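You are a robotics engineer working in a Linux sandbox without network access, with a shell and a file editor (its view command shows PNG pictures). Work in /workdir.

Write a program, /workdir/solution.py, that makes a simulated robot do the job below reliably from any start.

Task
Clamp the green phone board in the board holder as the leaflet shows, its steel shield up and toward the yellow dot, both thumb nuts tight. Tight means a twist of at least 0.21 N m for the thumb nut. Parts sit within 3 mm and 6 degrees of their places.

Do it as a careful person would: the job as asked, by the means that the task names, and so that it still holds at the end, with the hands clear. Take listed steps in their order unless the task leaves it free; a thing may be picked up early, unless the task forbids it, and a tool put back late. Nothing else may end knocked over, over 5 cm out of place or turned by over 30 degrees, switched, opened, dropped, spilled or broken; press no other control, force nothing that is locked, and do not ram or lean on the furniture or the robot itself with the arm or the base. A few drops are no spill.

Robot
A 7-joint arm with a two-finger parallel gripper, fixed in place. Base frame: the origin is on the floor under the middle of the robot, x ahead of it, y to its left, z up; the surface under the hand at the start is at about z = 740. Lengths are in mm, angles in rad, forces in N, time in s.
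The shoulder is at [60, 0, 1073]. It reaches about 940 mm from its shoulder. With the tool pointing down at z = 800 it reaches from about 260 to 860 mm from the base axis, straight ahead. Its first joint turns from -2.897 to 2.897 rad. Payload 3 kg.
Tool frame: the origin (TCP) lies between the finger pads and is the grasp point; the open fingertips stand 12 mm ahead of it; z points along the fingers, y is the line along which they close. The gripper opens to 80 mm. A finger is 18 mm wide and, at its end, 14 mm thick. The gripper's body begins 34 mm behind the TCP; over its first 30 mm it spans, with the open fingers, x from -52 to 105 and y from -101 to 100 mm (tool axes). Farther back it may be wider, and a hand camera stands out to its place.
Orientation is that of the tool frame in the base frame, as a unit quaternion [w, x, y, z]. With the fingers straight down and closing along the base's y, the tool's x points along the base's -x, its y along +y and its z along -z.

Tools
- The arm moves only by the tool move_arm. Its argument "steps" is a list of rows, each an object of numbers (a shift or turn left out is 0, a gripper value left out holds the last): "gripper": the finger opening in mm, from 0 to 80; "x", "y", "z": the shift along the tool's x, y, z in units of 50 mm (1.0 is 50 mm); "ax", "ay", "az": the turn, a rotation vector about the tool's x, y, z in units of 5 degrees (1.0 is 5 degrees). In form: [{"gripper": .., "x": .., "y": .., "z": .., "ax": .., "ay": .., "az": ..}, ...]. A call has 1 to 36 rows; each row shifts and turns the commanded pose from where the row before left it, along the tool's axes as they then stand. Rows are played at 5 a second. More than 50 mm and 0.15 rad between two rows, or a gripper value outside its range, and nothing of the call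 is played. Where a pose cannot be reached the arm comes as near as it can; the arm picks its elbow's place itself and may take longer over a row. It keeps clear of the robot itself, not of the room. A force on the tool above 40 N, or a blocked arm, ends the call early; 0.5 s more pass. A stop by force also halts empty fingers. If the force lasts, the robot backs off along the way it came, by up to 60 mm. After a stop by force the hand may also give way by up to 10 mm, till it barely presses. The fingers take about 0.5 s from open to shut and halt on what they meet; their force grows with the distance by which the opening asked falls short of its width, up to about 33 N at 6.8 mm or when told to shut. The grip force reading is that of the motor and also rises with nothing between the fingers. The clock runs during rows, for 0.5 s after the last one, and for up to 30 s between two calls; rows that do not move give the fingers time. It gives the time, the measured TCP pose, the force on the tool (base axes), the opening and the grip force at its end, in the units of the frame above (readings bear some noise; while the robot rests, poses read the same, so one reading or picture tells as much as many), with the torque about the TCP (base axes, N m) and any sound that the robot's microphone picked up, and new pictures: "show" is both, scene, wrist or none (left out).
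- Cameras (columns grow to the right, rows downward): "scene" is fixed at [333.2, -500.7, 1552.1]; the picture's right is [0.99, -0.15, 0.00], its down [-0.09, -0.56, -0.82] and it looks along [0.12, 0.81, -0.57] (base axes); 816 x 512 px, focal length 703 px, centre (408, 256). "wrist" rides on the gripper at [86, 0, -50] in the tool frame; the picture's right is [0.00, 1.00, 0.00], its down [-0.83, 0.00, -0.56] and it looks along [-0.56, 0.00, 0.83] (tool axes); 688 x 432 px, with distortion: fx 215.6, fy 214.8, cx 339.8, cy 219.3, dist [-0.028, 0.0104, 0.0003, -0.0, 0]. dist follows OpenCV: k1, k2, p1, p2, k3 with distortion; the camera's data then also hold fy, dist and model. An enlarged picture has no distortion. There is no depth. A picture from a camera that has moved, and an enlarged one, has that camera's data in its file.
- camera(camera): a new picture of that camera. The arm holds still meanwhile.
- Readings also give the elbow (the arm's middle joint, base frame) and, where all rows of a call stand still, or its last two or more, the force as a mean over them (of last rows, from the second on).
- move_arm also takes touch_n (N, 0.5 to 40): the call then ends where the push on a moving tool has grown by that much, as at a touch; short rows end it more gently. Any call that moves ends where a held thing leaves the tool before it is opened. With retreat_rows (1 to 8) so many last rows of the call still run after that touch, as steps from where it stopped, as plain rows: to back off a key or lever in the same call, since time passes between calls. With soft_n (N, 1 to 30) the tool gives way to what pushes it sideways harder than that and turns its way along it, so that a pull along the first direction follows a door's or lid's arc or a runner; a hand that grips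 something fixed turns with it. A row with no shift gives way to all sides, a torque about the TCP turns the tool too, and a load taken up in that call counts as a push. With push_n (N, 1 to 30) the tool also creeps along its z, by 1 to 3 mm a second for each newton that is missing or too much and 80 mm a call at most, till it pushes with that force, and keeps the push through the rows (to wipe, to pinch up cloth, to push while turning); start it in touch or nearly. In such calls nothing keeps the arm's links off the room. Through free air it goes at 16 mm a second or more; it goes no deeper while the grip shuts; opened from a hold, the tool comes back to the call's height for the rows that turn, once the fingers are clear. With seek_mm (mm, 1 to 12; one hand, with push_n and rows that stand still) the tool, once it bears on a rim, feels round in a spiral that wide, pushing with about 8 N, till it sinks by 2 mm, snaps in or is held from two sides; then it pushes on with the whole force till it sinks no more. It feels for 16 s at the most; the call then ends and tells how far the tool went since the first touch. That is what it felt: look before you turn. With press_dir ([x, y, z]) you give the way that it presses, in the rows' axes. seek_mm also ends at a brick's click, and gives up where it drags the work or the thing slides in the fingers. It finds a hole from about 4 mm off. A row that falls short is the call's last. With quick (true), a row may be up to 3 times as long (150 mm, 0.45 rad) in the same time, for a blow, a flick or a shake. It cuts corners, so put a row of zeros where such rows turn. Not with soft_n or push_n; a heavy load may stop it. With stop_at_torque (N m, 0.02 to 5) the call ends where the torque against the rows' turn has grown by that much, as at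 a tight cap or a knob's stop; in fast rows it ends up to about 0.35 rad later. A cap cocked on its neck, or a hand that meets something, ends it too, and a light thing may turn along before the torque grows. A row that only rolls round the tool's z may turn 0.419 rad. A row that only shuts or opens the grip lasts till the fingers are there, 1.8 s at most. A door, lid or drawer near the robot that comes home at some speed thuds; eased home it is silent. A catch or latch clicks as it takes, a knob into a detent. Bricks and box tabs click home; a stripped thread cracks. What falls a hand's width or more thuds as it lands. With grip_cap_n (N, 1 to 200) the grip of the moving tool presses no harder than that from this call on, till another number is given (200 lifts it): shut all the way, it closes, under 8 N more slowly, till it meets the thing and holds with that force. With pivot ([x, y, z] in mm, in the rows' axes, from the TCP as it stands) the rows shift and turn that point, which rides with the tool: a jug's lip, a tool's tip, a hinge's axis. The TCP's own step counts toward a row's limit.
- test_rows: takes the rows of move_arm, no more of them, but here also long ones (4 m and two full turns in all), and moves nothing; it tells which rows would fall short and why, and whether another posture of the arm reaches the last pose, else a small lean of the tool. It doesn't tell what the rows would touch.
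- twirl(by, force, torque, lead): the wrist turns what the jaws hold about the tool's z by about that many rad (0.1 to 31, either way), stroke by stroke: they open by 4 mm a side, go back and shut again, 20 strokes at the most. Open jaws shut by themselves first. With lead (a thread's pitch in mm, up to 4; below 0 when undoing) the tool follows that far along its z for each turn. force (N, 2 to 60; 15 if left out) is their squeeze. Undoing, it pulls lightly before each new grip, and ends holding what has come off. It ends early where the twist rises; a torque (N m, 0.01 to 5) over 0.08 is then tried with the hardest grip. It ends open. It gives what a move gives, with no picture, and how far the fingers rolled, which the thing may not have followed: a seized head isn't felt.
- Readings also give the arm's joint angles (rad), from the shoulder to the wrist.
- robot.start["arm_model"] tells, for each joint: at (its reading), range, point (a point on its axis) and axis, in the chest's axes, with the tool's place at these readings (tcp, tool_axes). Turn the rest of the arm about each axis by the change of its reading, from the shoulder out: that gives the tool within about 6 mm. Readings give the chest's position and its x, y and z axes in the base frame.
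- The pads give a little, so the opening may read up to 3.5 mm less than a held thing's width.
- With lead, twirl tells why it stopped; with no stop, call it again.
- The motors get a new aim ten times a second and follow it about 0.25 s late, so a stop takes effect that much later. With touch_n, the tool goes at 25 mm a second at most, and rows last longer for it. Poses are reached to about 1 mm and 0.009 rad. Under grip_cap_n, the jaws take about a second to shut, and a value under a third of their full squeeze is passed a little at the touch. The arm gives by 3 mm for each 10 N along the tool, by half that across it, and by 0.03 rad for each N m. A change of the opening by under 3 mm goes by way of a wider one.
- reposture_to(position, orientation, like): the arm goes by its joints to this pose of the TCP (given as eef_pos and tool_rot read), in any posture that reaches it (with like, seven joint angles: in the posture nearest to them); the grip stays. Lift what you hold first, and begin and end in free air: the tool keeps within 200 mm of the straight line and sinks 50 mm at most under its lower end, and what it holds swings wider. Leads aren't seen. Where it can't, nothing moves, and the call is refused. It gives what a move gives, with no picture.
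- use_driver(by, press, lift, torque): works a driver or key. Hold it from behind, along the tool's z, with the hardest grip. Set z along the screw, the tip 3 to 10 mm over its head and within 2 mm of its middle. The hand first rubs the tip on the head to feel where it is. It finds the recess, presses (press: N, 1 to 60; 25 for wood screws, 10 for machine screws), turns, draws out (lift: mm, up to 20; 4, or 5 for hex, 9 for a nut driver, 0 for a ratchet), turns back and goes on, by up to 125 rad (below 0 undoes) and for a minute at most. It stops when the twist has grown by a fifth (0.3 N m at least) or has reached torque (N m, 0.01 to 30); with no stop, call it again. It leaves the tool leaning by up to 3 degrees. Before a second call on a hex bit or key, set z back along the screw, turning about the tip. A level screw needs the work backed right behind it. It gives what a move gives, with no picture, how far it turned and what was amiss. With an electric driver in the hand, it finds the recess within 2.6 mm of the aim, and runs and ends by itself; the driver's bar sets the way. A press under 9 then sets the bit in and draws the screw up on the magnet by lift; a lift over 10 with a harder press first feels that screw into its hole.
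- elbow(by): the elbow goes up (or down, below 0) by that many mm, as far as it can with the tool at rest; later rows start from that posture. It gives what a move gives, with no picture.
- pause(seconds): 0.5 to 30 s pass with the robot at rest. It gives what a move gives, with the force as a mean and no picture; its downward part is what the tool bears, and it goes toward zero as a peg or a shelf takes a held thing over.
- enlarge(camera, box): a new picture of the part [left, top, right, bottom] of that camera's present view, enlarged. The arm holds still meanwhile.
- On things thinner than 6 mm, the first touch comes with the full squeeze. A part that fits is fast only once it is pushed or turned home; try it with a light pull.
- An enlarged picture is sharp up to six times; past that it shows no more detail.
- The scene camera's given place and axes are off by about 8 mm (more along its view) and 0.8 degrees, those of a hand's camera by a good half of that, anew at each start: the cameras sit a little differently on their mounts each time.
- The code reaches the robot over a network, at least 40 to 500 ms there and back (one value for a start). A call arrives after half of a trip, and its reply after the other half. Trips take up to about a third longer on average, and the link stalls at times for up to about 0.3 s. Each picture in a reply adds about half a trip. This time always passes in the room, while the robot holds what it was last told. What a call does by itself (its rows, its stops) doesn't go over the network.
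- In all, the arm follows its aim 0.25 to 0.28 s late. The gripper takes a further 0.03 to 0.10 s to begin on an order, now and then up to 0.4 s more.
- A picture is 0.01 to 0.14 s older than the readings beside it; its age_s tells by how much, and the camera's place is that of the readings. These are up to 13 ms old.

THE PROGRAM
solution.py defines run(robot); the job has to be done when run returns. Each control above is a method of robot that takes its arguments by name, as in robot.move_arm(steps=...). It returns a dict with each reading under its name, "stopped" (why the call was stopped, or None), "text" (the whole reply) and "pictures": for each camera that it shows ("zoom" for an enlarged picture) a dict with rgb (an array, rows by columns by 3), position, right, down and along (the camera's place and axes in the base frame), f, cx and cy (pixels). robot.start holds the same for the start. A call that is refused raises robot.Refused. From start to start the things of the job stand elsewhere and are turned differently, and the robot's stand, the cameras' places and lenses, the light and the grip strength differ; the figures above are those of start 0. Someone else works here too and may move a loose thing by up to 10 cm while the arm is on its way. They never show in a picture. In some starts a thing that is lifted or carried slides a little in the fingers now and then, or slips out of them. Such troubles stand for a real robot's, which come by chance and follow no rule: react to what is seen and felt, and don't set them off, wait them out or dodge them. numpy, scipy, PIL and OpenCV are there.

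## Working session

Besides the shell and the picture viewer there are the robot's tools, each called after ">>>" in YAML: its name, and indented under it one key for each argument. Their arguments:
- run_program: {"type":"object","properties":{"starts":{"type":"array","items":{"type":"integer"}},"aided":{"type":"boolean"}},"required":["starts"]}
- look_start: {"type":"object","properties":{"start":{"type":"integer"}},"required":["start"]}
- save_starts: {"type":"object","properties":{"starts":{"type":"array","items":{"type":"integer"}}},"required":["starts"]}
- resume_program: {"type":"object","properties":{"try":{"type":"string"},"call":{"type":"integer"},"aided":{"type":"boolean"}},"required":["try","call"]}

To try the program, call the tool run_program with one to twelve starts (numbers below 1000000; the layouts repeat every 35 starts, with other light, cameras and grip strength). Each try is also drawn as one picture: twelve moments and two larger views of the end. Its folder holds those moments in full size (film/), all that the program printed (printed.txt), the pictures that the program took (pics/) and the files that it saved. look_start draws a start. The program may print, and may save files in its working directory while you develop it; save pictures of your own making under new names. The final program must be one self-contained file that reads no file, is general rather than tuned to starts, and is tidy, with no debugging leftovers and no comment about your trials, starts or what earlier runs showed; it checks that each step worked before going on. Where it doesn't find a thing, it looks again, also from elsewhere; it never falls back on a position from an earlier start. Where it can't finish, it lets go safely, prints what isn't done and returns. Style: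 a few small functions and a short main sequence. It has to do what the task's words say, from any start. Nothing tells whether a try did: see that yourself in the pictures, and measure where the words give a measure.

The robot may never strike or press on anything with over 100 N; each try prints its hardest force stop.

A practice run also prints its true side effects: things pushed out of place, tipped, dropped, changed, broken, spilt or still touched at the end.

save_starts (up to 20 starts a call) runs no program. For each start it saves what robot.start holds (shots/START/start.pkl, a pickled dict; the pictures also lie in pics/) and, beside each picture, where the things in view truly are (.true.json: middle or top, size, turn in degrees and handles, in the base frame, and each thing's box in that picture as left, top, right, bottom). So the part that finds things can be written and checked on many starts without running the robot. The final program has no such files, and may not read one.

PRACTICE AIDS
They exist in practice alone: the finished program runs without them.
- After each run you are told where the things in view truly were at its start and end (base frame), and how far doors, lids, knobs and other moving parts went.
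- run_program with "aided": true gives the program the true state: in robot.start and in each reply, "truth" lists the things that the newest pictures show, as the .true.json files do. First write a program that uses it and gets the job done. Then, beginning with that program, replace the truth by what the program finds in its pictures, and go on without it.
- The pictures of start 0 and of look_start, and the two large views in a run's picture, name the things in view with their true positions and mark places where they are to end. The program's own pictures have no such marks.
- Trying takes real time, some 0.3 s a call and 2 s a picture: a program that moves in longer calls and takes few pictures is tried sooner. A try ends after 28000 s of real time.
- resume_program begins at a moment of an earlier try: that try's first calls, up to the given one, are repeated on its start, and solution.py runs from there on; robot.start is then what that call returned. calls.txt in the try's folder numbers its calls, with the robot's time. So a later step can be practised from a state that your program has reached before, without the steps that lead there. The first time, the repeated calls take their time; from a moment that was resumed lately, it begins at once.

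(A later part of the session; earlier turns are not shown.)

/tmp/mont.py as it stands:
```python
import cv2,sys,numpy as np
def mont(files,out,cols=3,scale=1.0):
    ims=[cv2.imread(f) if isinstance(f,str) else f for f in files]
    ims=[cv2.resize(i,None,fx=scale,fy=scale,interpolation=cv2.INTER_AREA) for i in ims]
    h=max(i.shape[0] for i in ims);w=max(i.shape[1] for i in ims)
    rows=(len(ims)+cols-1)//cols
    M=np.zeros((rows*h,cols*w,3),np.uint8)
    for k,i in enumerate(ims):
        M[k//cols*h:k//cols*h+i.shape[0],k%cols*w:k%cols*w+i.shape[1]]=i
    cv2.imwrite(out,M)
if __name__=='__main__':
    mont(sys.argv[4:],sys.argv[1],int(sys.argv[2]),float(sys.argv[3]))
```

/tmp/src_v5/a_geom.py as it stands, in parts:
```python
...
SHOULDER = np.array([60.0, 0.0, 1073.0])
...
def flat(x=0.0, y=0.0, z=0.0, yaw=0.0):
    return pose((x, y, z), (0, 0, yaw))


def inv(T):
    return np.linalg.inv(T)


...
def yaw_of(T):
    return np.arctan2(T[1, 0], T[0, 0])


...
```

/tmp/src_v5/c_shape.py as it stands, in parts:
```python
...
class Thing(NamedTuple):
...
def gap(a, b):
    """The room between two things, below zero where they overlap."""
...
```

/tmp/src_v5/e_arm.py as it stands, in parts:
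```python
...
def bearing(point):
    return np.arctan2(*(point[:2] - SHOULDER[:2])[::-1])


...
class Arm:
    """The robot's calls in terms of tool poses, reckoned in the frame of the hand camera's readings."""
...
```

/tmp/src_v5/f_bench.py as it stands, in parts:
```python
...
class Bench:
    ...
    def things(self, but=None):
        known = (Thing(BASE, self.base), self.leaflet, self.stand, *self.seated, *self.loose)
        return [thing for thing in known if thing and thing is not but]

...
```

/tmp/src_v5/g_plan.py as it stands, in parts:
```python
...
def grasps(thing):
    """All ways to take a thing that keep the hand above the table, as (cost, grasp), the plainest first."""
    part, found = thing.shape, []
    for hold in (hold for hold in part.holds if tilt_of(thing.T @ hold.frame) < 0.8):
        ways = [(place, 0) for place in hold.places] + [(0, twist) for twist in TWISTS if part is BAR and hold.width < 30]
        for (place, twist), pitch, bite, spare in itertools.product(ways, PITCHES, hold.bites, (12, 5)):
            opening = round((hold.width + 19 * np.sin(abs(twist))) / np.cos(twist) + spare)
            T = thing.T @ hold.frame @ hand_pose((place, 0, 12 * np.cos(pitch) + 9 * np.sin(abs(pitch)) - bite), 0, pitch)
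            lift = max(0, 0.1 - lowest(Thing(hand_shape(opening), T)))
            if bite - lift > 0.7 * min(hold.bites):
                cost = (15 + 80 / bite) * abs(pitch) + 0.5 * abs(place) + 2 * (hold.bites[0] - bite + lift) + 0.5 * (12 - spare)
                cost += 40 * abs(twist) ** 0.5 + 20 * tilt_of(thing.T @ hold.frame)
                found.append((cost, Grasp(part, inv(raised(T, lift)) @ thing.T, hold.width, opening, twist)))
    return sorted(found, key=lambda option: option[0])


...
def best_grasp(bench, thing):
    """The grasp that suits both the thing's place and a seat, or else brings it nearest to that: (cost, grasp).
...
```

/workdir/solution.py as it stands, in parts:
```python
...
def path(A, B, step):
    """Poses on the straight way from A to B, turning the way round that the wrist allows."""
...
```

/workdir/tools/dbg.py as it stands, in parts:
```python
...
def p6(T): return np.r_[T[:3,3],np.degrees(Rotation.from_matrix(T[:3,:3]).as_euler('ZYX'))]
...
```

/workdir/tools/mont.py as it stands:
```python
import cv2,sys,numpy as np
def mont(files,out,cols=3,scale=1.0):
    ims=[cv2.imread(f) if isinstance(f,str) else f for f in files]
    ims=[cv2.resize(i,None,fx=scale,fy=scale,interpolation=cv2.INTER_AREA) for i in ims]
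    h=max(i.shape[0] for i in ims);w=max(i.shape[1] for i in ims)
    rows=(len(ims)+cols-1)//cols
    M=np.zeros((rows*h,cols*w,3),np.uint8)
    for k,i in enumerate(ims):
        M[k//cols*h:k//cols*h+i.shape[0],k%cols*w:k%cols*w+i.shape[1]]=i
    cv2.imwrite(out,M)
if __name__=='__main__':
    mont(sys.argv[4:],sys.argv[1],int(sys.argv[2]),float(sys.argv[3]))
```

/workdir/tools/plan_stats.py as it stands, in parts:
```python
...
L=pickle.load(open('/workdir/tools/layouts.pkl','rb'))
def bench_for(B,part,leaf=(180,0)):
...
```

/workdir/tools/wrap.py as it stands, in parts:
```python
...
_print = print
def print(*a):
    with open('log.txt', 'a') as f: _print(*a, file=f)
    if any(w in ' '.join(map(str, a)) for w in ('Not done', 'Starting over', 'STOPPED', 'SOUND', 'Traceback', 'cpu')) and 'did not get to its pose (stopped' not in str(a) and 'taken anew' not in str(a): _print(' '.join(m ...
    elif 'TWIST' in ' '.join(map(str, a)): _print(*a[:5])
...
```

>>> save_starts:
  starts: [20,21,22,23,24,25,26,27,28,29,30,31,32,33,34,66,101,136,68,103]

```text
shots/20: start.pkl, pics/000_scene.true.json, pics/000_wrist.true.json
shots/21: start.pkl, pics/000_scene.true.json, pics/000_wrist.true.json
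shots/22: start.pkl, pics/000_scene.true.json, pics/000_wrist.true.json
shots/23: start.pkl, pics/000_scene.true.json, pics/000_wrist.true.json
shots/24: start.pkl, pics/000_scene.true.json, pics/000_wrist.true.json
shots/25: start.pkl, pics/000_scene.true.json, pics/000_wrist.true.json
shots/26: start.pkl, pics/000_scene.true.json, pics/000_wrist.true.json
shots/27: start.pkl, pics/000_scene.true.json, pics/000_wrist.true.json
shots/28: start.pkl, pics/000_scene.true.json, pics/000_wrist.true.json
shots/29: start.pkl, pics/000_scene.true.json, pics/000_wrist.true.json
shots/30: start.pkl, pics/000_scene.true.json, pics/000_wrist.true.json
shots/31: start.pkl, pics/000_scene.true.json, pics/000_wrist.true.json
shots/32: start.pkl, pics/000_scene.true.json, pics/000_wrist.true.json
shots/33: start.pkl, pics/000_scene.true.json, pics/000_wrist.true.json
shots/34: start.pkl, pics/000_scene.true.json, pics/000_wrist.true.json
shots/66: start.pkl, pics/000_scene.true.json, pics/000_wrist.true.json
shots/101: start.pkl, pics/000_scene.true.json, pics/000_wrist.true.json
shots/136: start.pkl, pics/000_scene.true.json, pics/000_wrist.true.json
shots/68: start.pkl, pics/000_scene.true.json, pics/000_wrist.true.json
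shots/103: start.pkl, pics/000_scene.true.json, pics/000_wrist.true.json
```

View /workdir/runs/027_start31/film.png

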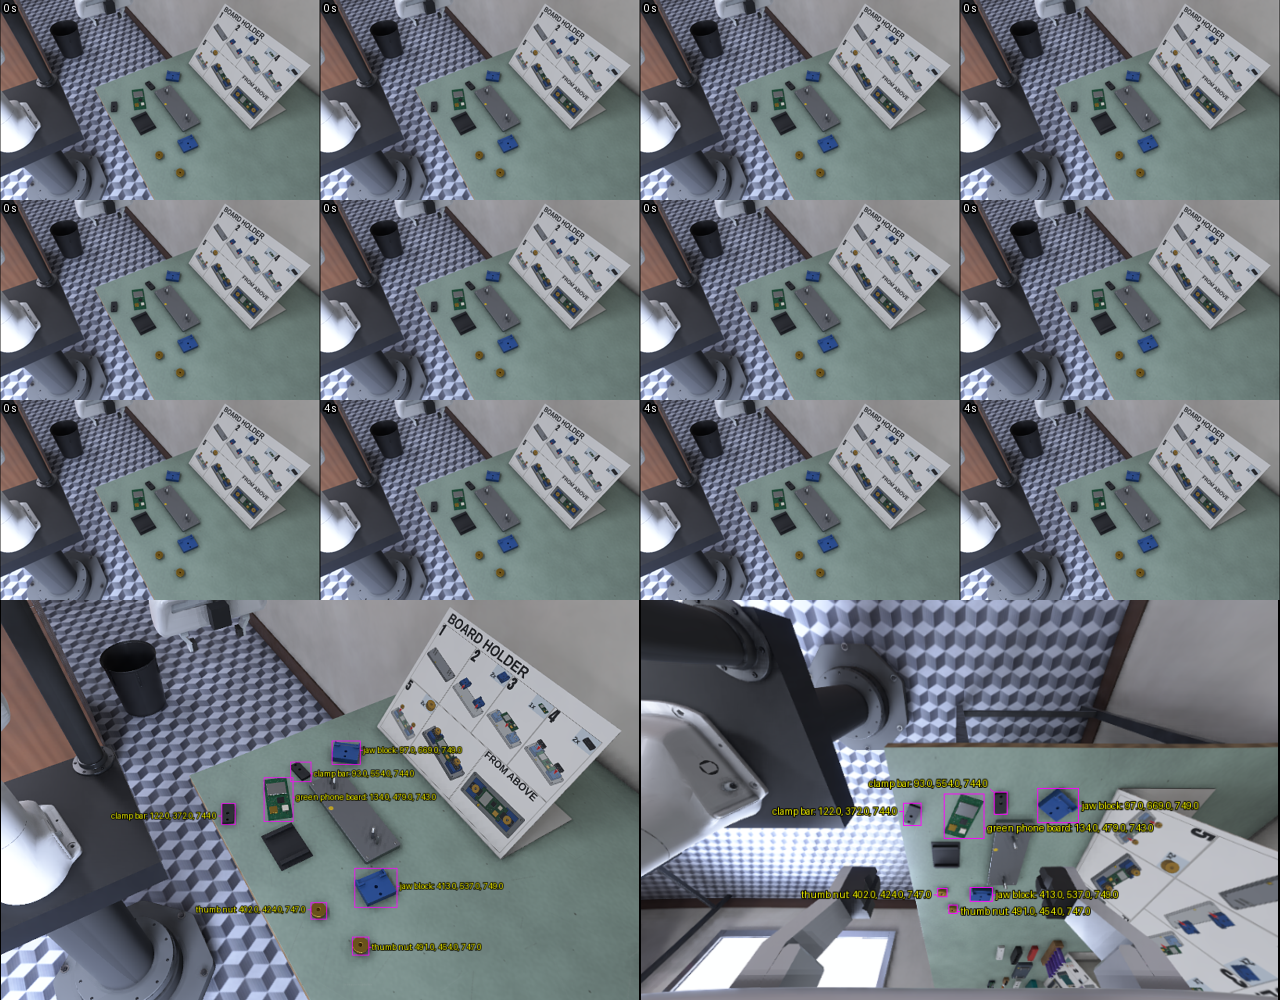

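View /workdir/runs/027_start33/film.png

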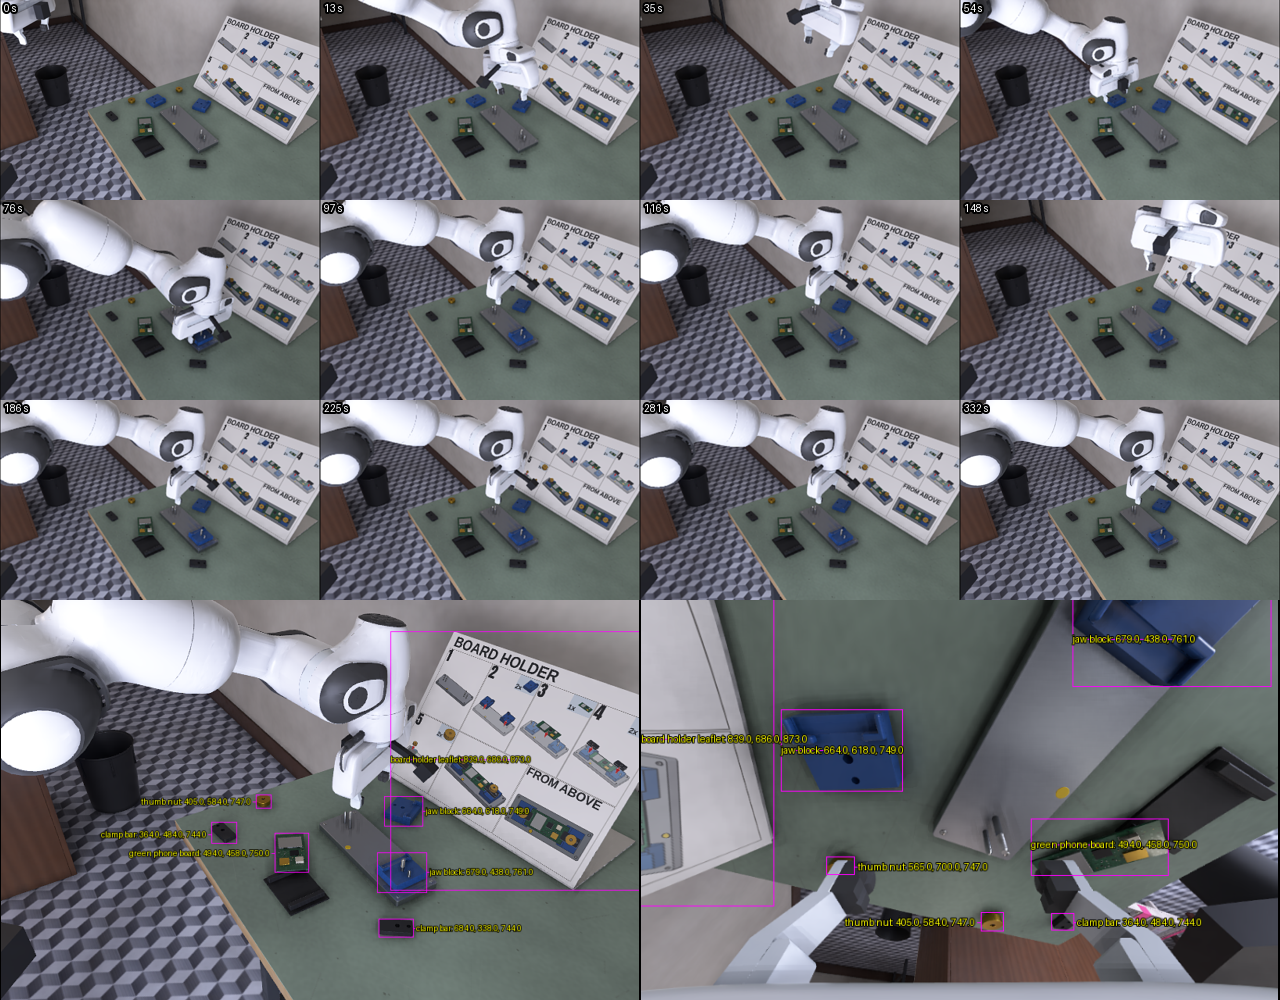

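```bash
cd /workdir; python - <<'E'
import pickle,glob,numpy as np,json,sys
np.set_printoptions(precision=2,suppress=True,linewidth=200)
sys.path.insert(0,'.')
import solution as S
for p in sorted(glob.glob('shots/*/start.pkl'),key=lambda p:int(p.split('/')[1])):
    s=pickle.load(open(p,'rb'))
    print(p.split('/')[1],np.round(s['eef_pos'],0),np.round(s['tool_rot'],2),np.array(s['joint angles']),np.round(s['elbow']))
s=pickle.load(open('shots/31/start.pkl','rb'))
print(s['arm_model'])
E
rm -rf __pycache__
```

```text
0 [ 172.  459. 1104.] [0. 0. 1. 0.] [ 1.33 -0.25  0.01  2.26  0.    1.13  1.33] [  58.    1. 1399.]
1 [ 222.  432. 1094.] [0. 0. 1. 0.] [ 1.2  -0.28  0.01  2.31  0.    1.11  1.21] [  55.   -4. 1401.]
2 [ 293.  362. 1006.] [0. 0. 1. 0.] [ 0.98 -0.27  0.01  2.54  0.01  0.86  0.99] [  58.   -4. 1399.]
3 [ 174.  390. 1101.] [0. 0. 1. 0.] [ 1.27 -0.46  0.02  2.46  0.01  1.14  1.28] [  42.  -63. 1393.]
4 [ 539. -103. 1054.] [0. 0. 1. 0.] [ 0.3  -0.17 -0.5   2.29 -0.1   1.01 -0.14] [  90.  -32. 1395.]
5 [231. 415. 999.] [0. 0. 1. 0.] [ 1.17 -0.2   0.01  2.5   0.    0.84  1.18] [  67.   16. 1397.]
6 [ 376.   42. 1100.] [0. 0. 1. 0.] [ 0.26 -0.77 -0.11  2.68 -0.08  1.23  0.21] [ -92.  -47. 1357.]
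7 [ 310.  448. 1086.] [0. 0. 1. 0.] [ 1.03 -0.11  0.03  2.16  0.    1.09  1.06] [  83.   43. 1393.]
8 [ 482.  182. 1017.] [0. 0. 1. 0.] [ 0.38 -0.19  0.02  2.44  0.01  0.9   0.4 ] [  77.    9. 1398.]
9 [ 343.  343. 1072.] [0. 0. 1. 0.] [ 0.88 -0.31  0.    2.4   0.    1.05  0.88] [  50.  -14. 1400.]
10 [ 323.  457. 1096.] [0. 0. 1. 0.] [ 1.02 -0.08  0.03  2.1   0.    1.12  1.05] [  86.   50. 1396.]
11 [ 426.  319. 1085.] [0. 0. 1. 0.] [ 0.71 -0.19  0.01  2.25  0.    1.08  0.72] [  78.   13. 1398.]
12 [  95.  534. 1102.] [0. 0. 1. 0.] [ 1.37 -0.06  0.13  2.06  0.01  1.15  1.5 ] [  62.   61. 1394.]
13 [  70.  402. 1016.] [0. 0. 1. 0.] [ 1.24 -0.39  0.31  2.62  0.15  0.91  1.43] [  22.  -35. 1395.]
14 [ 282.  395. 1002.] [0. 0. 1. 0.] [ 1.04 -0.19  0.02  2.48  0.01  0.85  1.05] [  69.   18. 1399.]
15 [-120.  455. 1007.] [0. 0. 1. 0.] [ 1.2  -0.13  0.74  2.35  0.11  0.89  1.87] [  17.   39. 1396.]
16 [ 524.   31. 1087.] [0. 0. 1. 0.] [ 0.04 -0.26  0.02  2.31  0.01  1.09  0.06] [  57.    1. 1398.]
17 [ 105.  464. 1103.] [0. 0. 1. 0.] [ 1.27 -0.28  0.19  2.28  0.06  1.13  1.43] [  44.   -4. 1400.]
18 [ 424.   35. 1086.] [0. 0. 1. 0.] [ 0.09 -0.58  0.    2.6   0.    1.13  0.1 ] [ -47.   -9. 1384.]
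19 [ 484.  209. 1003.] [0. 0. 1. 0.] [ 0.46 -0.14  0.    2.42  0.    0.86  0.46] [  95.   17. 1396.]
20 [ 120.  399. 1004.] [0. 0. 1. 0.] [ 1.36 -0.35  0.07  2.62  0.03  0.86  1.4 ] [  49.  -30. 1399.]
21 [ 130.  530. 1029.] [0. 0. 1. 0.] [1.44 0.01 0.   2.17 0.   0.96 1.44] [  72.   83. 1387.]
22 [ 363.  426. 1064.] [0. 0. 1. 0.] [ 0.95 -0.07  0.01  2.17  0.    1.04  0.95] [  96.   51. 1394.]
23 [ 456.  165. 1014.] [0. 0. 1. 0.] [ 0.38 -0.28  0.02  2.54  0.01  0.89  0.39] [  50.    1. 1396.]
24 [   3.  538. 1047.] [0. 0. 1. 0.] [1.65 0.   0.02 2.13 0.   1.01 1.68] [  52.   83. 1390.]
25 [ 462.   61. 1093.] [0. 0. 1. 0.] [ 0.12 -0.45  0.02  2.48  0.01  1.12  0.14] [  -4.   -5. 1394.]
26 [ 446.  -10. 1066.] [0. 0. 1. 0.] [ 0.   -0.49 -0.03  2.58 -0.01  1.06 -0.01] [ -16.   -2. 1391.]
27 [ 517.  -51. 1013.] [0. 0. 1. 0.] [ 0.08 -0.19 -0.19  2.44 -0.04  0.89 -0.07] [  83.  -15. 1400.]
28 [ -70.  480. 1100.] [0. 0. 1. 0.] [ 0.87 -0.28  0.9   2.18  0.24  1.15  1.65] [ -15.    9. 1392.]
29 [ 529.   12. 1030.] [0. 0. 1. 0.] [ 0.03 -0.18  0.    2.39  0.    0.93  0.03] [  82.    1. 1399.]
30 [ 415.  251. 1007.] [0. 0. 1. 0.] [ 0.61 -0.25  0.01  2.53  0.    0.87  0.61] [  60.    0. 1401.]
31 [ -47.  466. 1026.] [0. 0. 1. 0.] [ 0.57 -0.4   1.17  2.35  0.44  1.    1.46] [ -59.   13. 1375.]
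32 [ 321.  364. 1097.] [0. 0. 1. 0.] [ 1.03 -0.32 -0.08  2.35 -0.03  1.12  0.97] [  53.  -19. 1400.]
33 [ 201.  412. 1064.] [0. 0. 1. 0.] [ 1.22 -0.33  0.02  2.44  0.01  1.03  1.23] [  52.  -21. 1399.]
34 [ 122.  500. 1026.] [0. 0. 1. 0.] [ 1.35 -0.08  0.1   2.29  0.01  0.94  1.44] [  64.   58. 1397.]
66 [ -82.  427. 1054.] [0. 0. 1. 0.] [ 1.36 -0.31  0.51  2.41  0.18  1.01  1.75] [  13.  -21. 1395.]
68 [ 488.   58. 1103.] [0. 0. 1. 0.] [ 0.13 -0.38  0.01  2.38  0.    1.13  0.13] [  21.   -5. 1396.]
101 [ 215.  463. 1046.] [0. 0. 1. 0.] [ 1.25 -0.15  0.    2.31  0.    0.98  1.25] [  71.   34. 1399.]
103 [ 190.  336. 1088.] [0. 0. 1. 0.] [ 1.19 -0.6   0.01  2.6   0.01  1.14  1.2 ] [  22. -101. 1381.]
136 [ 460.  200. 1001.] [ 0. -0.  1.  0.] [ 0.46 -0.21  0.    2.5   0.    0.85  0.46] [  76.    3. 1398.]
{'at': [0.57177, -0.403, 1.17024, 2.34834, 0.44227, 1.00479, 1.46206], 'range': [[-2.86234, 2.86234], [-1.72788, 1.72788], [-2.86234, 2.86234], [0.10472, 3.03687], [-2.86234, 2.86234], [-0.57596, 3.12414], [-3.64774, 2.07694]], 'point': [[60.0, 0.0, 0.0], [60.0, 0.0, 0.0], [-44.2, -67.1, 290.7], [-60.4, 12.8, 303.3], [-56.2, 378.6, 160.3], [-56.2, 378.6, 160.3], [-46.7, 466.1, 53.2]], 'axis': [[0.0, 0.0, 1.0], [-0.5411, 0.8409, 0.0], [-0.3298, -0.2122, 0.9199], [-0.9233, -0.1305, -0.3611], [0.0912, 0.839, -0.5364], [-0.9941, 0.1081, 0.0], [0.0, -0.0001, -1.0]], 'slides': [False, False, False, False, False, False, False], 'tcp': [-46.7, 466.1, -46.8], 'tool_axes': [[-1.0, -0.0005, 0.0], [-0.0005, 1.0, -0.0001], [0.0, -0.0001, -1.0]]}
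```

```bash
cd /workdir; cat tools/plan_far.py; cat tools/plan_stats.py | head -60
```

```text
import sys
N=int(sys.argv[1]);mods=sys.argv[2:]
exec(open('/workdir/tools/plan_stats.py').read().split("if __name__")[0])
for m in mods: exec(m)
def one(k):
    rng=np.random.default_rng(k);part=BAR
    while True:
        B=L[rng.integers(20)][0]
        b=bench_for(B,part,(rng.uniform(172,192),rng.uniform(-.1,.15)))
        T=B@flat(rng.uniform(-230,230),rng.uniform(0,126),-12,rng.uniform(0,6.28))
        if min(gap(Thing(part,T),t) for t in b.things())>6 and 800<np.hypot(*(T[:2,3]-SHOULDER[:2]))<870:break
    th=Thing(part,T);b.loose=[th];t0=time.time();c,g=best_grasp(b,th);dt=time.time()-t0
    b.seated.append(Thing(part,min(b.seats[part],key=lambda S:apart(S,T))));c2=best_grasp(b,th)[0]
    return c,c2,np.hypot(*(T[:2,3]-SHOULDER[:2])),p6(inv(B)@T)[[0,1,3]],dt,g and (p6(inv(g.in_hand)).round(),g.twist)
if __name__=='__main__':
    with Pool(2) as P:R=P.map(one,range(N))
    print('inf',sum(x[0]==np.inf for x in R),'inf2',sum(x[1]==np.inf for x in R),'of',N,'mean',np.mean([x[0] for x in R if x[0]<np.inf]),'tmax',max(x[4] for x in R))
    for x in sorted(R,key=lambda x:x[2]):
        if x[1]==np.inf:print(round(x[0],1),round(x[2]),x[3].round())
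exec(open('/workdir/tools/dbg.py').read())
from multiprocessing import Pool
kinds={'jaw block':BLOCK,'clamp bar':BAR,'thumb nut':NUT}
def layouts():
    out=[]
    for s in range(20):
        st=pickle.load(open(f'/workdir/shots/{s}/start.pkl','rb'))
        m=TopMap(View(st['pictures']['scene']),SHOULDER,950,750,4)
        B=facing_robot(m.rectangles(m.masks['grey'],m.masks['table'],(222,80),1,36)[0][1]);B[2,3]=752
        th={}
        for f in glob.glob(f'/workdir/shots/{s}/pics/*.true.json'):
            for t in json.load(open(f))['things']: th[(t['name'],tuple(t['centre']))]=t
        out.append((B,[(t['name'],t['centre'],t['yaw']) for t in th.values() if t['name'] in kinds]))
    return out
if not os.path.exists('/workdir/tools/layouts.pkl'): pickle.dump(layouts(),open('/workdir/tools/layouts.pkl','wb'))
L=pickle.load(open('/workdir/tools/layouts.pkl','rb'))
def bench_for(B,part,leaf=(180,0)):
    b=Bench.__new__(Bench);b.base=B;b.loose=[];b.tried=[];b.stand=Thing(STAND,B@flat(0,-150,-12));b.leaflet=Thing(LEAFLET,B@flat(0,leaf[0],-12,leaf[1])@pose(turn=(-.42,0,0)))
    ends=[B,B@flat(yaw=np.pi)]
    b.seats={BLOCK:[e@flat(70) for e in ends],BOARD:[B@flat(z=12.1)],BAR:[e@flat(70,0,13.7) for e in ends],NUT:[e@flat(72,0,21.7) for e in ends]}
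    b.seated=[]
    for p in b.seats:
        if p is part:break
        b.seated+=[Thing(p,T) for T in b.seats[p]]
    return b
def one(k):
    rng=np.random.default_rng(k);B=L[k%20][0];part=[BLOCK,BAR,BAR,NUT][k//20%4]
    b=bench_for(B,part,(rng.uniform(170,192),rng.uniform(-.1,.22)))
    while True:
        T=B@flat(rng.uniform(-230,300),rng.uniform(-50,126),-12,rng.uniform(0,6.28))
        if min(gap(Thing(part,T),t) for t in b.things())>0.5 and np.hypot(*(T[:2,3]-SHOULDER[:2]))<885:break
    th=Thing(part,T);b.loose=[th];t0=time.time();c,g=best_grasp(b,th)
    return part.name,c,np.hypot(*(T[:2,3]-SHOULDER[:2])),p6(inv(B)@T)[[0,1,3]],time.time()-t0,g and p6(inv(g.in_hand))
if __name__=='__main__':
    with Pool(os.cpu_count()) as P:R=P.map(one,range(int(sys.argv[1])))
    for n in kinds:
        r=[x for x in R if x[0]==n];print(n,len(r),'inf',sum(x[1]==np.inf for x in r),'detour',sum(60<x[1]<np.inf for x in r),'tmax',max(x[4] for x in r))
    for x in sorted(R,key=lambda x:x[2]):
        if x[1]==np.inf:print(x[0],round(x[2]),x[3])
```

```bash
cd /workdir; cat tools/exp.sh; cat tools/dbg.py; ls tools/e*.py; cat tools/e6.py | head -30
```

```text
#!/bin/sh
cd /workdir; cat src/*.py tools/wrap.py $1 > solution.py; python -c "import solution"; rm -rf __pycache__
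import sys,glob,pickle,json,time,os
sys.path[:0]=['/workdir/tools']
from mont import mont
_src=''.join(open(f).read() for f in sorted(glob.glob('/workdir/src/*.py')))
exec(compile(_src,'lib','exec'))
np.set_printoptions(precision=2,suppress=True,linewidth=200)
def p6(T): return np.r_[T[:3,3],np.degrees(Rotation.from_matrix(T[:3,:3]).as_euler('ZYX'))]
def draw(view,things,others=(),s=1):
    im=cv2.resize(view.picture['rgb'][...,::-1].copy(),None,fx=s,fy=s,interpolation=cv2.INTER_CUBIC)
    for shape,T in things:
        k=visible_edges(view,shape,T,others) if shape.edges is not None else None
        pts=shape.edges[k,0] if k is not None else shape.skin
        for u in view.project(apply(T,pts)):
            if abs(u).max()<5000: cv2.circle(im,(int((u[0]*s-.5)*16),int((u[1]*s-.5)*16)),14,(0,0,255),-1,cv2.LINE_AA,4)
    return im
def loadpic(path):
    j=json.load(open(path.replace('.png','.json')));j={k:(np.array(v) if isinstance(v,list) else v) for k,v in j.items()}
    j['rgb']=cv2.imread(path)[...,::-1].copy();return j
def runlog(run):
    """fits of a run with their views"""
    calls=[l.split() for l in open(f'/workdir/runs/{run}/calls.txt')]
    pc=[int(c[0]) for c in calls if c[3] in('enlarge','camera')]
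    files=sorted(glob.glob(f'/workdir/runs/{run}/pics/*.png'),key=lambda f:int(os.path.basename(f).split('_')[0]));files=[f for f in files if not os.path.basename(f).startswith('000_')]
    if len(pc)>len(files): pc=pc[-len(files):];pc=[c-pc[0]+1 for c in pc]
    return dict(zip(pc,files)),pickle.load(open(f'/workdir/runs/{run}/fits.pkl','rb'))
SH={'base':BASE,'stand':STAND,**{p.name:p for p in (BLOCK,BOARD,BAR,NUT)}}
def showfit(run,call,s=1):
    files,log=runlog(run);es=[e for e in log if e['call']==call]
    if not es: return cv2.imread(files[call])
    e=max(es,key=lambda e:e['r'][3] if len(e['r'])==5 else e['r'][1]+e['r'][2])
    v=View(loadpic(files[call]),e['r'][-1],e['opening'])
    im=draw(v,[(SH[e['name']],e['r'][0])],s=s)
    cv2.putText(im,f"{run} {call} {e['name']} {e['r'][1]:.2f}/{e['r'][2]:.2f}",(5,20),0,0.6,(0,255,255),2)
    return im
tools/e1.py
tools/e2.py
tools/e3.py
tools/e4.py
tools/e5.py
tools/e6.py
tools/e_res.py
tools/ends.py

def run(robot):
    def yaw():
        r = robot.camera(camera="wrist")
        t = r["truth"]; t = t["things"] if isinstance(t, dict) else t
        return [(round(x["yaw"], 1), x["centre"][2]) for x in t if x["name"] == "thumb nut" and x["centre"][0] > 590]
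    _print("start", yaw())
    r = robot.twirl(by=6.0, force=15, torque=0.2, lead=1); _print("twirl", r["fingers rolled"], r["stopped"], yaw(), r["joint angles"][-1])
    robot.move_arm(steps=[{"gripper": 42.0}] + [{"az": -4.0}] * 4 + [{"az": 0.0}])
    robot.move_arm(steps=[{"gripper": 0.0}, {"z": 0.0}])
    out = []
    for k in range(50):
        r = robot.move_arm(steps=[{"az": 1.0}])
        y = yaw()
        out.append(f"{y[0][0] if y else None}:{r['ft_torque'][2]}")
    _print(" ".join(out))
```

```bash
cd /workdir; cat > tools/e7.py <<'E'

def run(robot):
    arm = Arm(robot)
    def show(tag, r): _print(tag, r.get("stopped"), np.round(r["eef_pos"]), r["joint angles"], np.round(r["elbow"]))
    show("start", robot.start)
    for rows in ([{"z": -0.44}] * 2, [{"x": -0.5}] * 4, [{"y": 0.5}] * 2):
        _print("test", rows[0], robot.test_rows(steps=rows)["text"][:400])
    r = robot.move_arm(steps=[{"z": -0.44}] * 2 + [{"z": 0.0}]); show("up", r); _print(r["text"][:600])
    s = robot.start
    a = float(np.arctan2(s["eef_pos"][1], s["eef_pos"][0] - 60))
    like = [a, -0.2, 0, 2.3, 0, 1.0, a]
    try:
        r = robot.reposture_to(position=[float(v) for v in r["eef_pos"]], orientation=[float(v) for v in r["tool_rot"]], like=like); show("reposture", r); _print(r["text"][:600])
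    except robot.Refused as e: _print("refused", e)
    r = robot.move_arm(steps=[{"z": -0.44}] * 2 + [{"z": 0.0}]); show("up", r)
    r = robot.move_arm(steps=[{"x": -0.8}] * 8 + [{"z": 0.0}]); show("over", r)
E
tools/exp.sh tools/e7.py
```

```text
(no output)
```

>>> run_program:
  starts: [31,28,15,4]

```text
start 31: the program ran to its end; ended at 7 s after 7 calls; force stops 0; side effects: none; picture: runs/029_start31/film.png
truly, at the start (base frame, mm): jaw block middle [97.0, 669.0, 749.0], turned -39.0 degrees; clamp bar middle [93.0, 554.0, 744.0], turned -174.0 degrees; jaw block middle [413.0, 537.0, 749.0], turned -5.0 degrees; clamp bar middle [122.0, 372.0, 744.0], turned -25.0 degrees; green phone board middle [134.0, 479.0, 743.0], turned -20.0 degrees; thumb nut middle [491.0, 454.0, 747.0], turned -172.0 degrees; thumb nut middle [402.0, 424.0, 747.0], turned -42.0 degrees
truly, at the end (base frame, mm): jaw block middle [97.0, 669.0, 749.0], turned -39.0 degrees; clamp bar middle [93.0, 554.0, 744.0], turned -174.0 degrees; jaw block middle [413.0, 537.0, 749.0], turned -5.0 degrees; clamp bar middle [122.0, 372.0, 744.0], turned -25.0 degrees; green phone board middle [134.0, 479.0, 743.0], turned -20.0 degrees; thumb nut middle [491.0, 454.0, 747.0], turned -172.0 degrees; thumb nut middle [402.0, 424.0, 747.0], turned -42.0 degrees
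start None [ -47.  466. 1026.] [0.572, -0.403, 1.169, 2.349, 0.442, 1.005, 1.463] [ -59.   13. 1375.]
test {'z': -0.44} every row is in reach
test {'x': -0.5} every row is in reach
test {'y': 0.5} every row is in reach
up stopped in row 1: the arm was blocked (arm near the robot's body); the commanded pose is now the measured one [ -46.  466. 1026.] [0.572, -0.403, 1.169, 2.349, 0.442, 1.005, 1.463] [ -59.   13. 1375.]
time: 1.6
eef_pos: [-46.5, 466.0, 1026.4]
tool_rot: [0.0, 0.0, 1.0, 0.0]
force: [0.1, -0.2, 0.5]
ft_torque: [0.01, 0.0, 0.0]
gripper_width: 80.0
finger_force: 0.0
joint angles: [0.572, -0.403, 1.169, 2.349, 0.442, 1.005, 1.463]
elbow: [-59.2, 13.4, 1374.9]
joints allow a turn about the tool's z of: [0.0, -5.411]
chest position: [-0.0, -0.2, 1073.0]
chest axes: [[1.0, 0.0, 0.0], [0.0, 1.0, 0.0], [0.0, 0.0, 1.0]]
stops so far: 1
stopped in row 1: the arm was blocked (arm near the robot's body); the commanded pose is now the measured one
reposture the arm was blocked (arm near the robot's body); the commanded pose is now the measured one [ -46.  466. 1026.] [0.572, -0.403, 1.169, 2.349, 0.442, 1.005, 1.461] [ -59.   13. 1375.]
time: 2.6
eef_pos: [-46.4, 466.0, 1026.4]
tool_rot: [0.0, -0.001, 1.0, 0.0]
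force: [-0.1, 0.0, -0.5]
ft_torque: [0.02, 0.03, -0.01]
gripper_width: 80.0
finger_force: 0.2
joint angles: [0.572, -0.403, 1.169, 2.349, 0.442, 1.005, 1.461]
elbow: [-59.2, 13.4, 1374.9]
chest position: [-0.0, -0.2, 1073.0]
chest axes: [[1.0, 0.0, 0.0], [0.0, 1.0, 0.0], [0.0, 0.0, 1.0]]
stops so far: 2
stopped: the arm was blocked (arm near the robot's body); the commanded pose is now the measured one
up None [ -47.  466. 1070.] [0.724, -0.393, 0.995, 2.29, 0.368, 1.101, 1.51] [ -46.   -1. 1381.]
over None [ 273.  465. 1069.] [0.436, -0.133, 0.684, 2.192, 0.096, 1.056, 1.068] [  57.   56. 1394.]

start 28: the program ran to its end; ended at 8 s after 7 calls; force stops 0; side effects: none; picture: runs/029_start28/film.png
truly, at the start (base frame, mm): jaw block middle [227.0, 768.0, 749.0], turned 70.0 degrees; clamp bar middle [459.0, 616.0, 744.0], turned 156.0 degrees; jaw block middle [563.0, 592.0, 749.0], turned 119.0 degrees; clamp bar middle [515.0, 679.0, 744.0], turned -163.0 degrees; green phone board middle [285.0, 553.0, 751.0], turned -9.0 degrees; thumb nut middle [124.0, 567.0, 747.0], turned -93.0 degrees; thumb nut middle [192.0, 692.0, 747.0], turned -47.0 degrees
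truly, at the end (base frame, mm): jaw block middle [227.0, 768.0, 749.0], turned 70.0 degrees; clamp bar middle [459.0, 616.0, 744.0], turned 156.0 degrees; jaw block middle [563.0, 592.0, 749.0], turned 119.0 degrees; clamp bar middle [515.0, 679.0, 744.0], turned -163.0 degrees; green phone board middle [285.0, 553.0, 751.0], turned -9.0 degrees; thumb nut middle [124.0, 567.0, 747.0], turned -93.0 degrees; thumb nut middle [192.0, 692.0, 747.0], turned -47.0 degrees
start None [ -70.  480. 1100.] [0.869, -0.284, 0.897, 2.182, 0.243, 1.15, 1.646] [ -15.    9. 1392.]
test {'z': -0.44} every row is in reach
test {'x': -0.5} every row is in reach
test {'y': 0.5} every row is in reach
up None [ -69.  480. 1145.] [0.956, -0.29, 0.794, 2.094, 0.215, 1.26, 1.662] [  -7.    9. 1392.]
time: 2.1
eef_pos: [-69.4, 480.3, 1144.7]
tool_rot: [0.0, 0.0, 1.0, 0.0]
force: [-0.2, 0.2, 0.6]
ft_torque: [-0.03, -0.01, 0.0]
gripper_width: 79.8
finger_force: 0.0
joint angles: [0.956, -0.29, 0.794, 2.094, 0.215, 1.26, 1.662]
elbow: [-6.8, 8.7, 1391.7]
joints allow a turn about the tool's z of: [0.175, -5.411]
chest position: [-0.1, 0.2, 1072.9]
chest axes: [[1.0, 0.0, 0.0], [0.0, 1.0, 0.0], [0.0, 0.0, 1.0]]
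reposture None [ -69.  481. 1145.] [1.766, -0.195, 0.063, 2.098, 0.01, 1.239, 1.826] [  53.   19. 1396.]
time: 4.3
eef_pos: [-69.1, 480.8, 1144.9]
tool_rot: [0.001, 0.0, 1.0, 0.001]
force: [-0.7, 0.3, 0.5]
ft_torque: [0.01, -0.06, 0.0]
gripper_width: 79.8
finger_force: 0.0
joint angles: [1.766, -0.195, 0.063, 2.098, 0.01, 1.239, 1.826]
elbow: [53.1, 19.1, 1396.4]
chest position: [-0.1, 0.2, 1072.9]
chest axes: [[1.0, 0.0, 0.0], [0.0, 1.0, 0.0], [0.0, 0.0, 1.0]]
up None [ -69.  480. 1188.] [1.751, -0.206, 0.075, 1.997, 0.014, 1.349, 1.822] [  49.   16. 1397.]
over None [ 250.  480. 1189.] [1.477, -0.154, -0.264, 1.936, -0.04, 1.353, 1.225] [  83.   29. 1394.]

start 15: the program ran to its end; ended at 8 s after 7 calls; force stops 0; side effects: none; picture: runs/029_start15/film.png
truly, at the start (base frame, mm): jaw block middle [-3.0, 693.0, 749.0], turned -128.0 degrees; clamp bar middle [2.0, 500.0, 744.0], turned -44.0 degrees; jaw block middle [420.0, 472.0, 749.0], turned 162.0 degrees; clamp bar middle [346.0, 603.0, 744.0], turned 92.0 degrees; green phone board middle [144.0, 530.0, 752.0], turned -19.0 degrees; thumb nut middle [39.0, 438.0, 747.0], turned 57.0 degrees; thumb nut middle [216.0, 753.0, 747.0], turned -2.0 degrees
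truly, at the end (base frame, mm): jaw block middle [-3.0, 693.0, 749.0], turned -128.0 degrees; clamp bar middle [2.0, 500.0, 744.0], turned -44.0 degrees; jaw block middle [420.0, 472.0, 749.0], turned 162.0 degrees; clamp bar middle [346.0, 603.0, 744.0], turned 92.0 degrees; green phone board middle [144.0, 530.0, 752.0], turned -19.0 degrees; thumb nut middle [39.0, 438.0, 747.0], turned 57.0 degrees; thumb nut middle [216.0, 753.0, 747.0], turned -2.0 degrees
start None [-120.  455. 1007.] [1.201, -0.126, 0.737, 2.353, 0.108, 0.885, 1.866] [  17.   39. 1396.]
test {'z': -0.44} every row is in reach
test {'x': -0.5} every row is in reach
test {'y': 0.5} every row is in reach
up None [-120.  456. 1051.] [1.204, -0.195, 0.717, 2.292, 0.152, 1.004, 1.831] [  10.   20. 1395.]
time: 1.6
eef_pos: [-119.9, 456.1, 1050.6]
tool_rot: [0.0, 0.0, 1.0, 0.0]
force: [0.8, 0.2, 0.7]
ft_torque: [0.01, 0.05, 0.02]
gripper_width: 79.8
finger_force: 0.1
joint angles: [1.204, -0.195, 0.717, 2.292, 0.152, 1.004, 1.831]
elbow: [9.9, 20.1, 1394.9]
joints allow a turn about the tool's z of: [0.0, -5.585]
chest position: [0.0, 0.1, 1073.0]
chest axes: [[1.0, 0.0, 0.0], [0.0, 1.0, 0.0], [0.0, 0.0, 1.0]]
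reposture None [-120.  456. 1051.] [1.871, -0.148, 0.073, 2.295, 0.012, 0.993, 1.937] [  47.   30. 1398.]
time: 3.8
eef_pos: [-120.0, 455.9, 1050.7]
tool_rot: [0.0, 0.0, 1.0, 0.001]
force: [-0.1, 0.5, -0.2]
ft_torque: [-0.04, 0.03, 0.01]
gripper_width: 79.8
finger_force: 0.1
joint angles: [1.871, -0.148, 0.073, 2.295, 0.012, 0.993, 1.937]
elbow: [46.9, 30.3, 1397.8]
chest position: [0.0, 0.1, 1073.0]
chest axes: [[1.0, 0.0, 0.0], [0.0, 1.0, 0.0], [0.0, 0.0, 1.0]]
up None [-120.  457. 1094.] [1.855, -0.188, 0.086, 2.222, 0.017, 1.108, 1.932] [  48.   18. 1396.]
over None [ 201.  454. 1096.] [1.614, -0.248, -0.323, 2.265, -0.086, 1.112, 1.339] [  85.    0. 1401.]

start 4: the program ran to its end; ended at 9 s after 7 calls; force stops 0; side effects: none; picture: runs/029_start4/film.png
truly, at the start (base frame, mm): jaw block middle [323.0, 469.0, 749.0], turned 55.0 degrees; clamp bar middle [218.0, 457.0, 744.0], turned 71.0 degrees; jaw block middle [599.0, 163.0, 749.0], turned 38.0 degrees; clamp bar middle [612.0, 480.0, 744.0], turned -103.0 degrees; green phone board middle [455.0, 281.0, 750.0], turned -37.0 degrees; thumb nut middle [519.0, 562.0, 747.0], turned -43.0 degrees; thumb nut middle [553.0, 231.0, 747.0], turned 161.0 degrees
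truly, at the end (base frame, mm): jaw block middle [323.0, 469.0, 749.0], turned 55.0 degrees; clamp bar middle [218.0, 457.0, 744.0], turned 71.0 degrees; jaw block middle [599.0, 163.0, 749.0], turned 38.0 degrees; clamp bar middle [612.0, 480.0, 744.0], turned -103.0 degrees; green phone board middle [455.0, 281.0, 750.0], turned -37.0 degrees; thumb nut middle [519.0, 562.0, 747.0], turned -43.0 degrees; thumb nut middle [553.0, 231.0, 747.0], turned 161.0 degrees
start None [ 539. -103. 1054.] [0.305, -0.175, -0.503, 2.288, -0.099, 1.009, -0.138] [  90.  -32. 1395.]
test {'z': -0.44} every row is in reach
test {'x': -0.5} every row is in reach
test {'y': 0.5} every row is in reach
up None [ 539. -104. 1098.] [0.3, -0.22, -0.483, 2.215, -0.112, 1.124, -0.124] [  74.  -34. 1395.]
time: 2.3
eef_pos: [538.7, -103.5, 1098.5]
tool_rot: [0.0, 0.0, 1.0, 0.0]
force: [-0.7, -0.7, -0.1]
ft_torque: [-0.03, 0.03, 0.0]
gripper_width: 80.1
finger_force: 0.1
joint angles: [0.3, -0.22, -0.483, 2.215, -0.112, 1.124, -0.124]
elbow: [73.5, -34.4, 1395.2]
joints allow a turn about the tool's z of: [2.269, -4.189]
chest position: [0.2, 0.0, 1073.0]
chest axes: [[1.0, 0.0, 0.0], [0.0, 1.0, 0.0], [0.0, 0.0, 1.0]]
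reposture None [ 538. -104. 1098.] [-0.216, -0.194, 0.002, 2.217, 0.002, 1.121, -0.215] [  79.   -4. 1396.]
time: 4.2
eef_pos: [538.4, -103.8, 1098.5]
tool_rot: [-0.001, 0.0, 1.0, 0.0]
force: [0.0, -0.7, 0.6]
ft_torque: [-0.02, 0.02, 0.02]
gripper_width: 80.1
finger_force: 0.1
joint angles: [-0.216, -0.194, 0.002, 2.217, 0.002, 1.121, -0.215]
elbow: [79.1, -4.4, 1396.4]
chest position: [0.2, 0.0, 1073.0]
chest axes: [[1.0, 0.0, 0.0], [0.0, 1.0, 0.0], [0.0, 0.0, 1.0]]
up None [ 538. -103. 1142.] [-0.213, -0.218, 0.0, 2.129, 0.0, 1.232, -0.213] [  69.   -3. 1400.]
over None [ 805. -103. 1142.] [-0.141, 0.925, 0.017, 0.463, -0.012, 1.754, -0.134] [ 361.  -42. 1199.]
```

```bash
cd /workdir; cat > tools/e7.py <<'E'

def run(robot):
    def show(tag, r): _print(tag, r.get("stopped"), np.round(r["eef_pos"]), r["joint angles"], np.round(r["elbow"]))
    show("start", robot.start)
    for k in range(3):
        try:
            r = robot.elbow(by=40); show("elbow", r); _print(r["text"].split("\n")[-1][:200])
        except robot.Refused as e: _print("refused", e)
    r = robot.move_arm(steps=[{"z": -0.44}] * 2 + [{"z": 0.0}]); show("up", r)
    r = robot.move_arm(steps=[{"x": -0.8}] * 4 + [{"z": 0.0}]); show("over", r)
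E
tools/exp.sh tools/e7.py
```

```text
(no output)
```

>>> run_program:
  starts: [31]

```text
start 31: the program ran to its end; ended at 8 s after 5 calls; force stops 0; side effects: none; picture: runs/030_start31/film.png
truly, at the start (base frame, mm): jaw block middle [97.0, 669.0, 749.0], turned -39.0 degrees; clamp bar middle [93.0, 554.0, 744.0], turned -174.0 degrees; jaw block middle [413.0, 537.0, 749.0], turned -5.0 degrees; clamp bar middle [122.0, 372.0, 744.0], turned -25.0 degrees; green phone board middle [134.0, 479.0, 743.0], turned -20.0 degrees; thumb nut middle [491.0, 454.0, 747.0], turned -172.0 degrees; thumb nut middle [402.0, 424.0, 747.0], turned -42.0 degrees
truly, at the end (base frame, mm): jaw block middle [97.0, 669.0, 749.0], turned -39.0 degrees; clamp bar middle [93.0, 554.0, 744.0], turned -174.0 degrees; jaw block middle [413.0, 537.0, 749.0], turned -5.0 degrees; clamp bar middle [122.0, 372.0, 744.0], turned -25.0 degrees; green phone board middle [134.0, 479.0, 743.0], turned -20.0 degrees; thumb nut middle [491.0, 454.0, 747.0], turned -172.0 degrees; thumb nut middle [402.0, 424.0, 747.0], turned -42.0 degrees
start None [ -47.  466. 1026.] [0.572, -0.403, 1.169, 2.349, 0.442, 1.005, 1.463] [ -59.   13. 1375.]
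elbow None [ -46.  466. 1026.] [0.878, -0.244, 0.894, 2.363, 0.234, 0.948, 1.618] [  -6.   21. 1391.]
chest axes: [[1.0, 0.0, 0.0], [0.0, 1.0, 0.0], [0.0, 0.0, 1.0]]
elbow None [ -47.  466. 1026.] [1.426, -0.162, 0.363, 2.367, 0.072, 0.929, 1.74] [  34.   30. 1400.]
chest axes: [[1.0, 0.0, 0.0], [0.0, 1.0, 0.0], [0.0, 0.0, 1.0]]
elbow None [ -47.  466. 1026.] [1.426, -0.164, 0.363, 2.367, 0.072, 0.929, 1.74] [  34.   30. 1400.]
chest axes: [[1.0, 0.0, 0.0], [0.0, 1.0, 0.0], [0.0, 0.0, 1.0]]
up None [ -47.  466. 1070.] [1.417, -0.22, 0.361, 2.302, 0.089, 1.047, 1.726] [  31.   11. 1397.]
over None [ 112.  465. 1070.] [1.307, -0.236, 0.145, 2.334, 0.04, 1.042, 1.426] [  52.    8. 1398.]
```

```bash
cd /workdir; export OMP_NUM_THREADS=1 OPENBLAS_NUM_THREADS=1; sed -i 's/for s in range(20):/for s in range(35):/; s/L\[k%20\]/L[k%35]/' tools/plan_stats.py; rm tools/layouts.pkl; cat > tools/p33.py <<'E'
exec(open('/workdir/tools/plan_stats.py').read().split("if __name__")[0])
for s,(B,th) in enumerate(L):
    far=[(n[-5:],round(np.hypot(c[0]-60,c[1])),(inv(B)@[*c,1])[:2].round().tolist()) for n,c,y in th if np.hypot(c[0]-60,c[1])>790]
    print(s,p6(B)[[0,1,3]].round(),round(np.hypot(B[0,3]-60,B[1,3])),far)
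E
python tools/p33.py
```

```text
0 [402. 530.  45.] 631 [('p bar', 820, [200.0, -206.0])]
1 [534. 506. -45.] 693 []
2 [610. 522. -45.] 758 [('block', 837, [-99.0, 75.0])]
3 [590. 382. -45.] 653 []
4 [510. 466. -45.] 648 []
5 [466. 566. -45.] 697 [('block', 823, [-69.0, 115.0])]
6 [642. 410. -45.] 712 [('block', 794, [-118.0, 93.0])]
7 [494. 542. -45.] 694 []
8 [534. 426. -45.] 637 []
9 [526. 586. -45.] 749 [('p bar', 859, [-102.0, 95.0])]
10 [734. 298. -90.] 737 [('p bar', 848, [-127.0, 60.0]), ('block', 795, [192.0, 114.0]), ('b nut', 818, [18.0, 95.0])]
11 [506. 450. -45.] 634 []
12 [370. 606. -45.] 681 []
13 [586. 558. -45.] 767 [('block', 849, [-214.0, 49.0])]
14 [634. 434. -45.] 720 []
15 [198. 638.   0.] 653 []
16 [578. 562. -45.] 764 [('p bar', 854, [-4.0, 90.0])]
17 [498. 566. -45.] 716 [('b nut', 833, [91.0, 123.0])]
18 [534. 510. -45.] 696 []
19 [538. 526. -45.] 711 [('b nut', 798, [-216.0, 48.0])]
20 [386. 546.  45.] 636 []
21 [502. 546. -45.] 702 []
22 [550. 598. -45.] 773 [('block', 837, [-75.0, 54.0]), ('block', 793, [157.0, 20.0]), ('p bar', 824, [14.0, 52.0])]
23 [334. 506.  45.] 575 []
24 [386. 614. -45.] 695 []
25 [554. 570. -45.] 754 [('b nut', 824, [-69.0, 62.0])]
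26 [514. 534. -45.] 701 [('block', 838, [-173.0, 107.0])]
27 [586. 458. -45.] 697 []
28 [322. 698.   0.] 746 [('p bar', 817, [193.0, -19.0])]
29 [574. 490. -45.] 710 []
30 [602. 474. -45.] 720 [('p bar', 792, [136.0, 52.0]), ('b nut', 791, [235.0, 20.0])]
31 [238. 594.   0.] 620 []
32 [550. 566. -45.] 749 []
33 [626. 510. -45.] 762 [('block', 864, [-49.0, 103.0]), ('b nut', 863, [-177.0, 91.0])]
34 [558. 422. -45.] 653 []
```

```bash
cd /workdir; export OMP_NUM_THREADS=1 OPENBLAS_NUM_THREADS=1; cat > tools/plan_far2.py <<'E'
import sys
N=int(sys.argv[1]);PN=sys.argv[2];mods=sys.argv[3:]
exec(open('/workdir/tools/plan_stats.py').read().split("if __name__")[0])
for m in mods: exec(m)
def one(k):
    rng=np.random.default_rng(k);part=globals()[PN]
    while True:
        B=L[rng.integers(35)][0]
        b=bench_for(B,part,(rng.uniform(172,192),rng.uniform(-.15,.2)))
        T=B@flat(rng.uniform(-230,230),rng.uniform(0,126),-12,rng.uniform(0,6.28))
        if min(gap(Thing(part,T),t) for t in b.things())>6 and 810<np.hypot(*(T[:2,3]-SHOULDER[:2]))<890:break
    th=Thing(part,T);b.loose=[th];t0=time.time();c,g=best_grasp(b,th);dt=time.time()-t0
    return c,np.hypot(*(T[:2,3]-SHOULDER[:2])),p6(inv(B)@T)[[0,1,3]],dt,g and (p6(inv(g.in_hand)).round(),g.twist), np.degrees((yaw_of(T)-bearing(T[:3,3]))%(np.pi/2))
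if __name__=='__main__':
    with Pool(2) as P:R=P.map(one,range(N))
    print('inf',sum(x[0]==np.inf for x in R),'of',N,'twisted',sum(bool(x[4] and x[4][1]) for x in R),'detour',sum(60<x[0]<np.inf for x in R),'mean',np.mean([x[0] for x in R if x[0]<np.inf]),'tmax',max(x[3] for x in R))
    for x in sorted(R,key=lambda x:x[1]):
        if x[0]==np.inf:print(round(x[1]),x[2].round(),round(x[5]))
E
time python tools/plan_far2.py 120 BLOCK
sed -i 's/for twist in TWISTS if part is BAR and hold.width < 30\]/for twist in TWISTS if (part is BAR and hold.width < 30) or (part is BLOCK and abs(twist) < 0.4)]/' src/g_plan.py
time python tools/plan_far2.py 120 BLOCK
```

```text
inf 14 of 120 twisted 0 detour 1 mean 15.936909968852817 tmax 1.3632640838623047
858 [202. 124.  -7.] 65
860 [-209.   72.   53.] 35
861 [73. 97. 39.] 42
865 [-38.  88.  45.] 38
865 [-193.   77.  135.] 29
867 [-197.   78. -135.] 28
869 [-142.   86. -120.] 50
870 [-95. 105. -35.] 46
871 [-63. 100. 138.] 42
872 [ 222.   81. -172.] 82
872 [ 77. 106.  -6.] 17
877 [ 217.   77. -156.] 42
881 [-34. 121. -63.] 27
883 [ 47. 119. 142.] 53
inf 3 of 120 twisted 13 detour 1 mean 18.373415764632725 tmax 1.1939549446105957
858 [202. 124.  -7.] 65
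877 [ 217.   77. -156.] 42
883 [ 47. 119. 142.] 53
real	0m24.941s
user	0m47.362s
sys	0m0.073s

real	0m35.427s
user	1m7.955s
sys	0m0.088s
```

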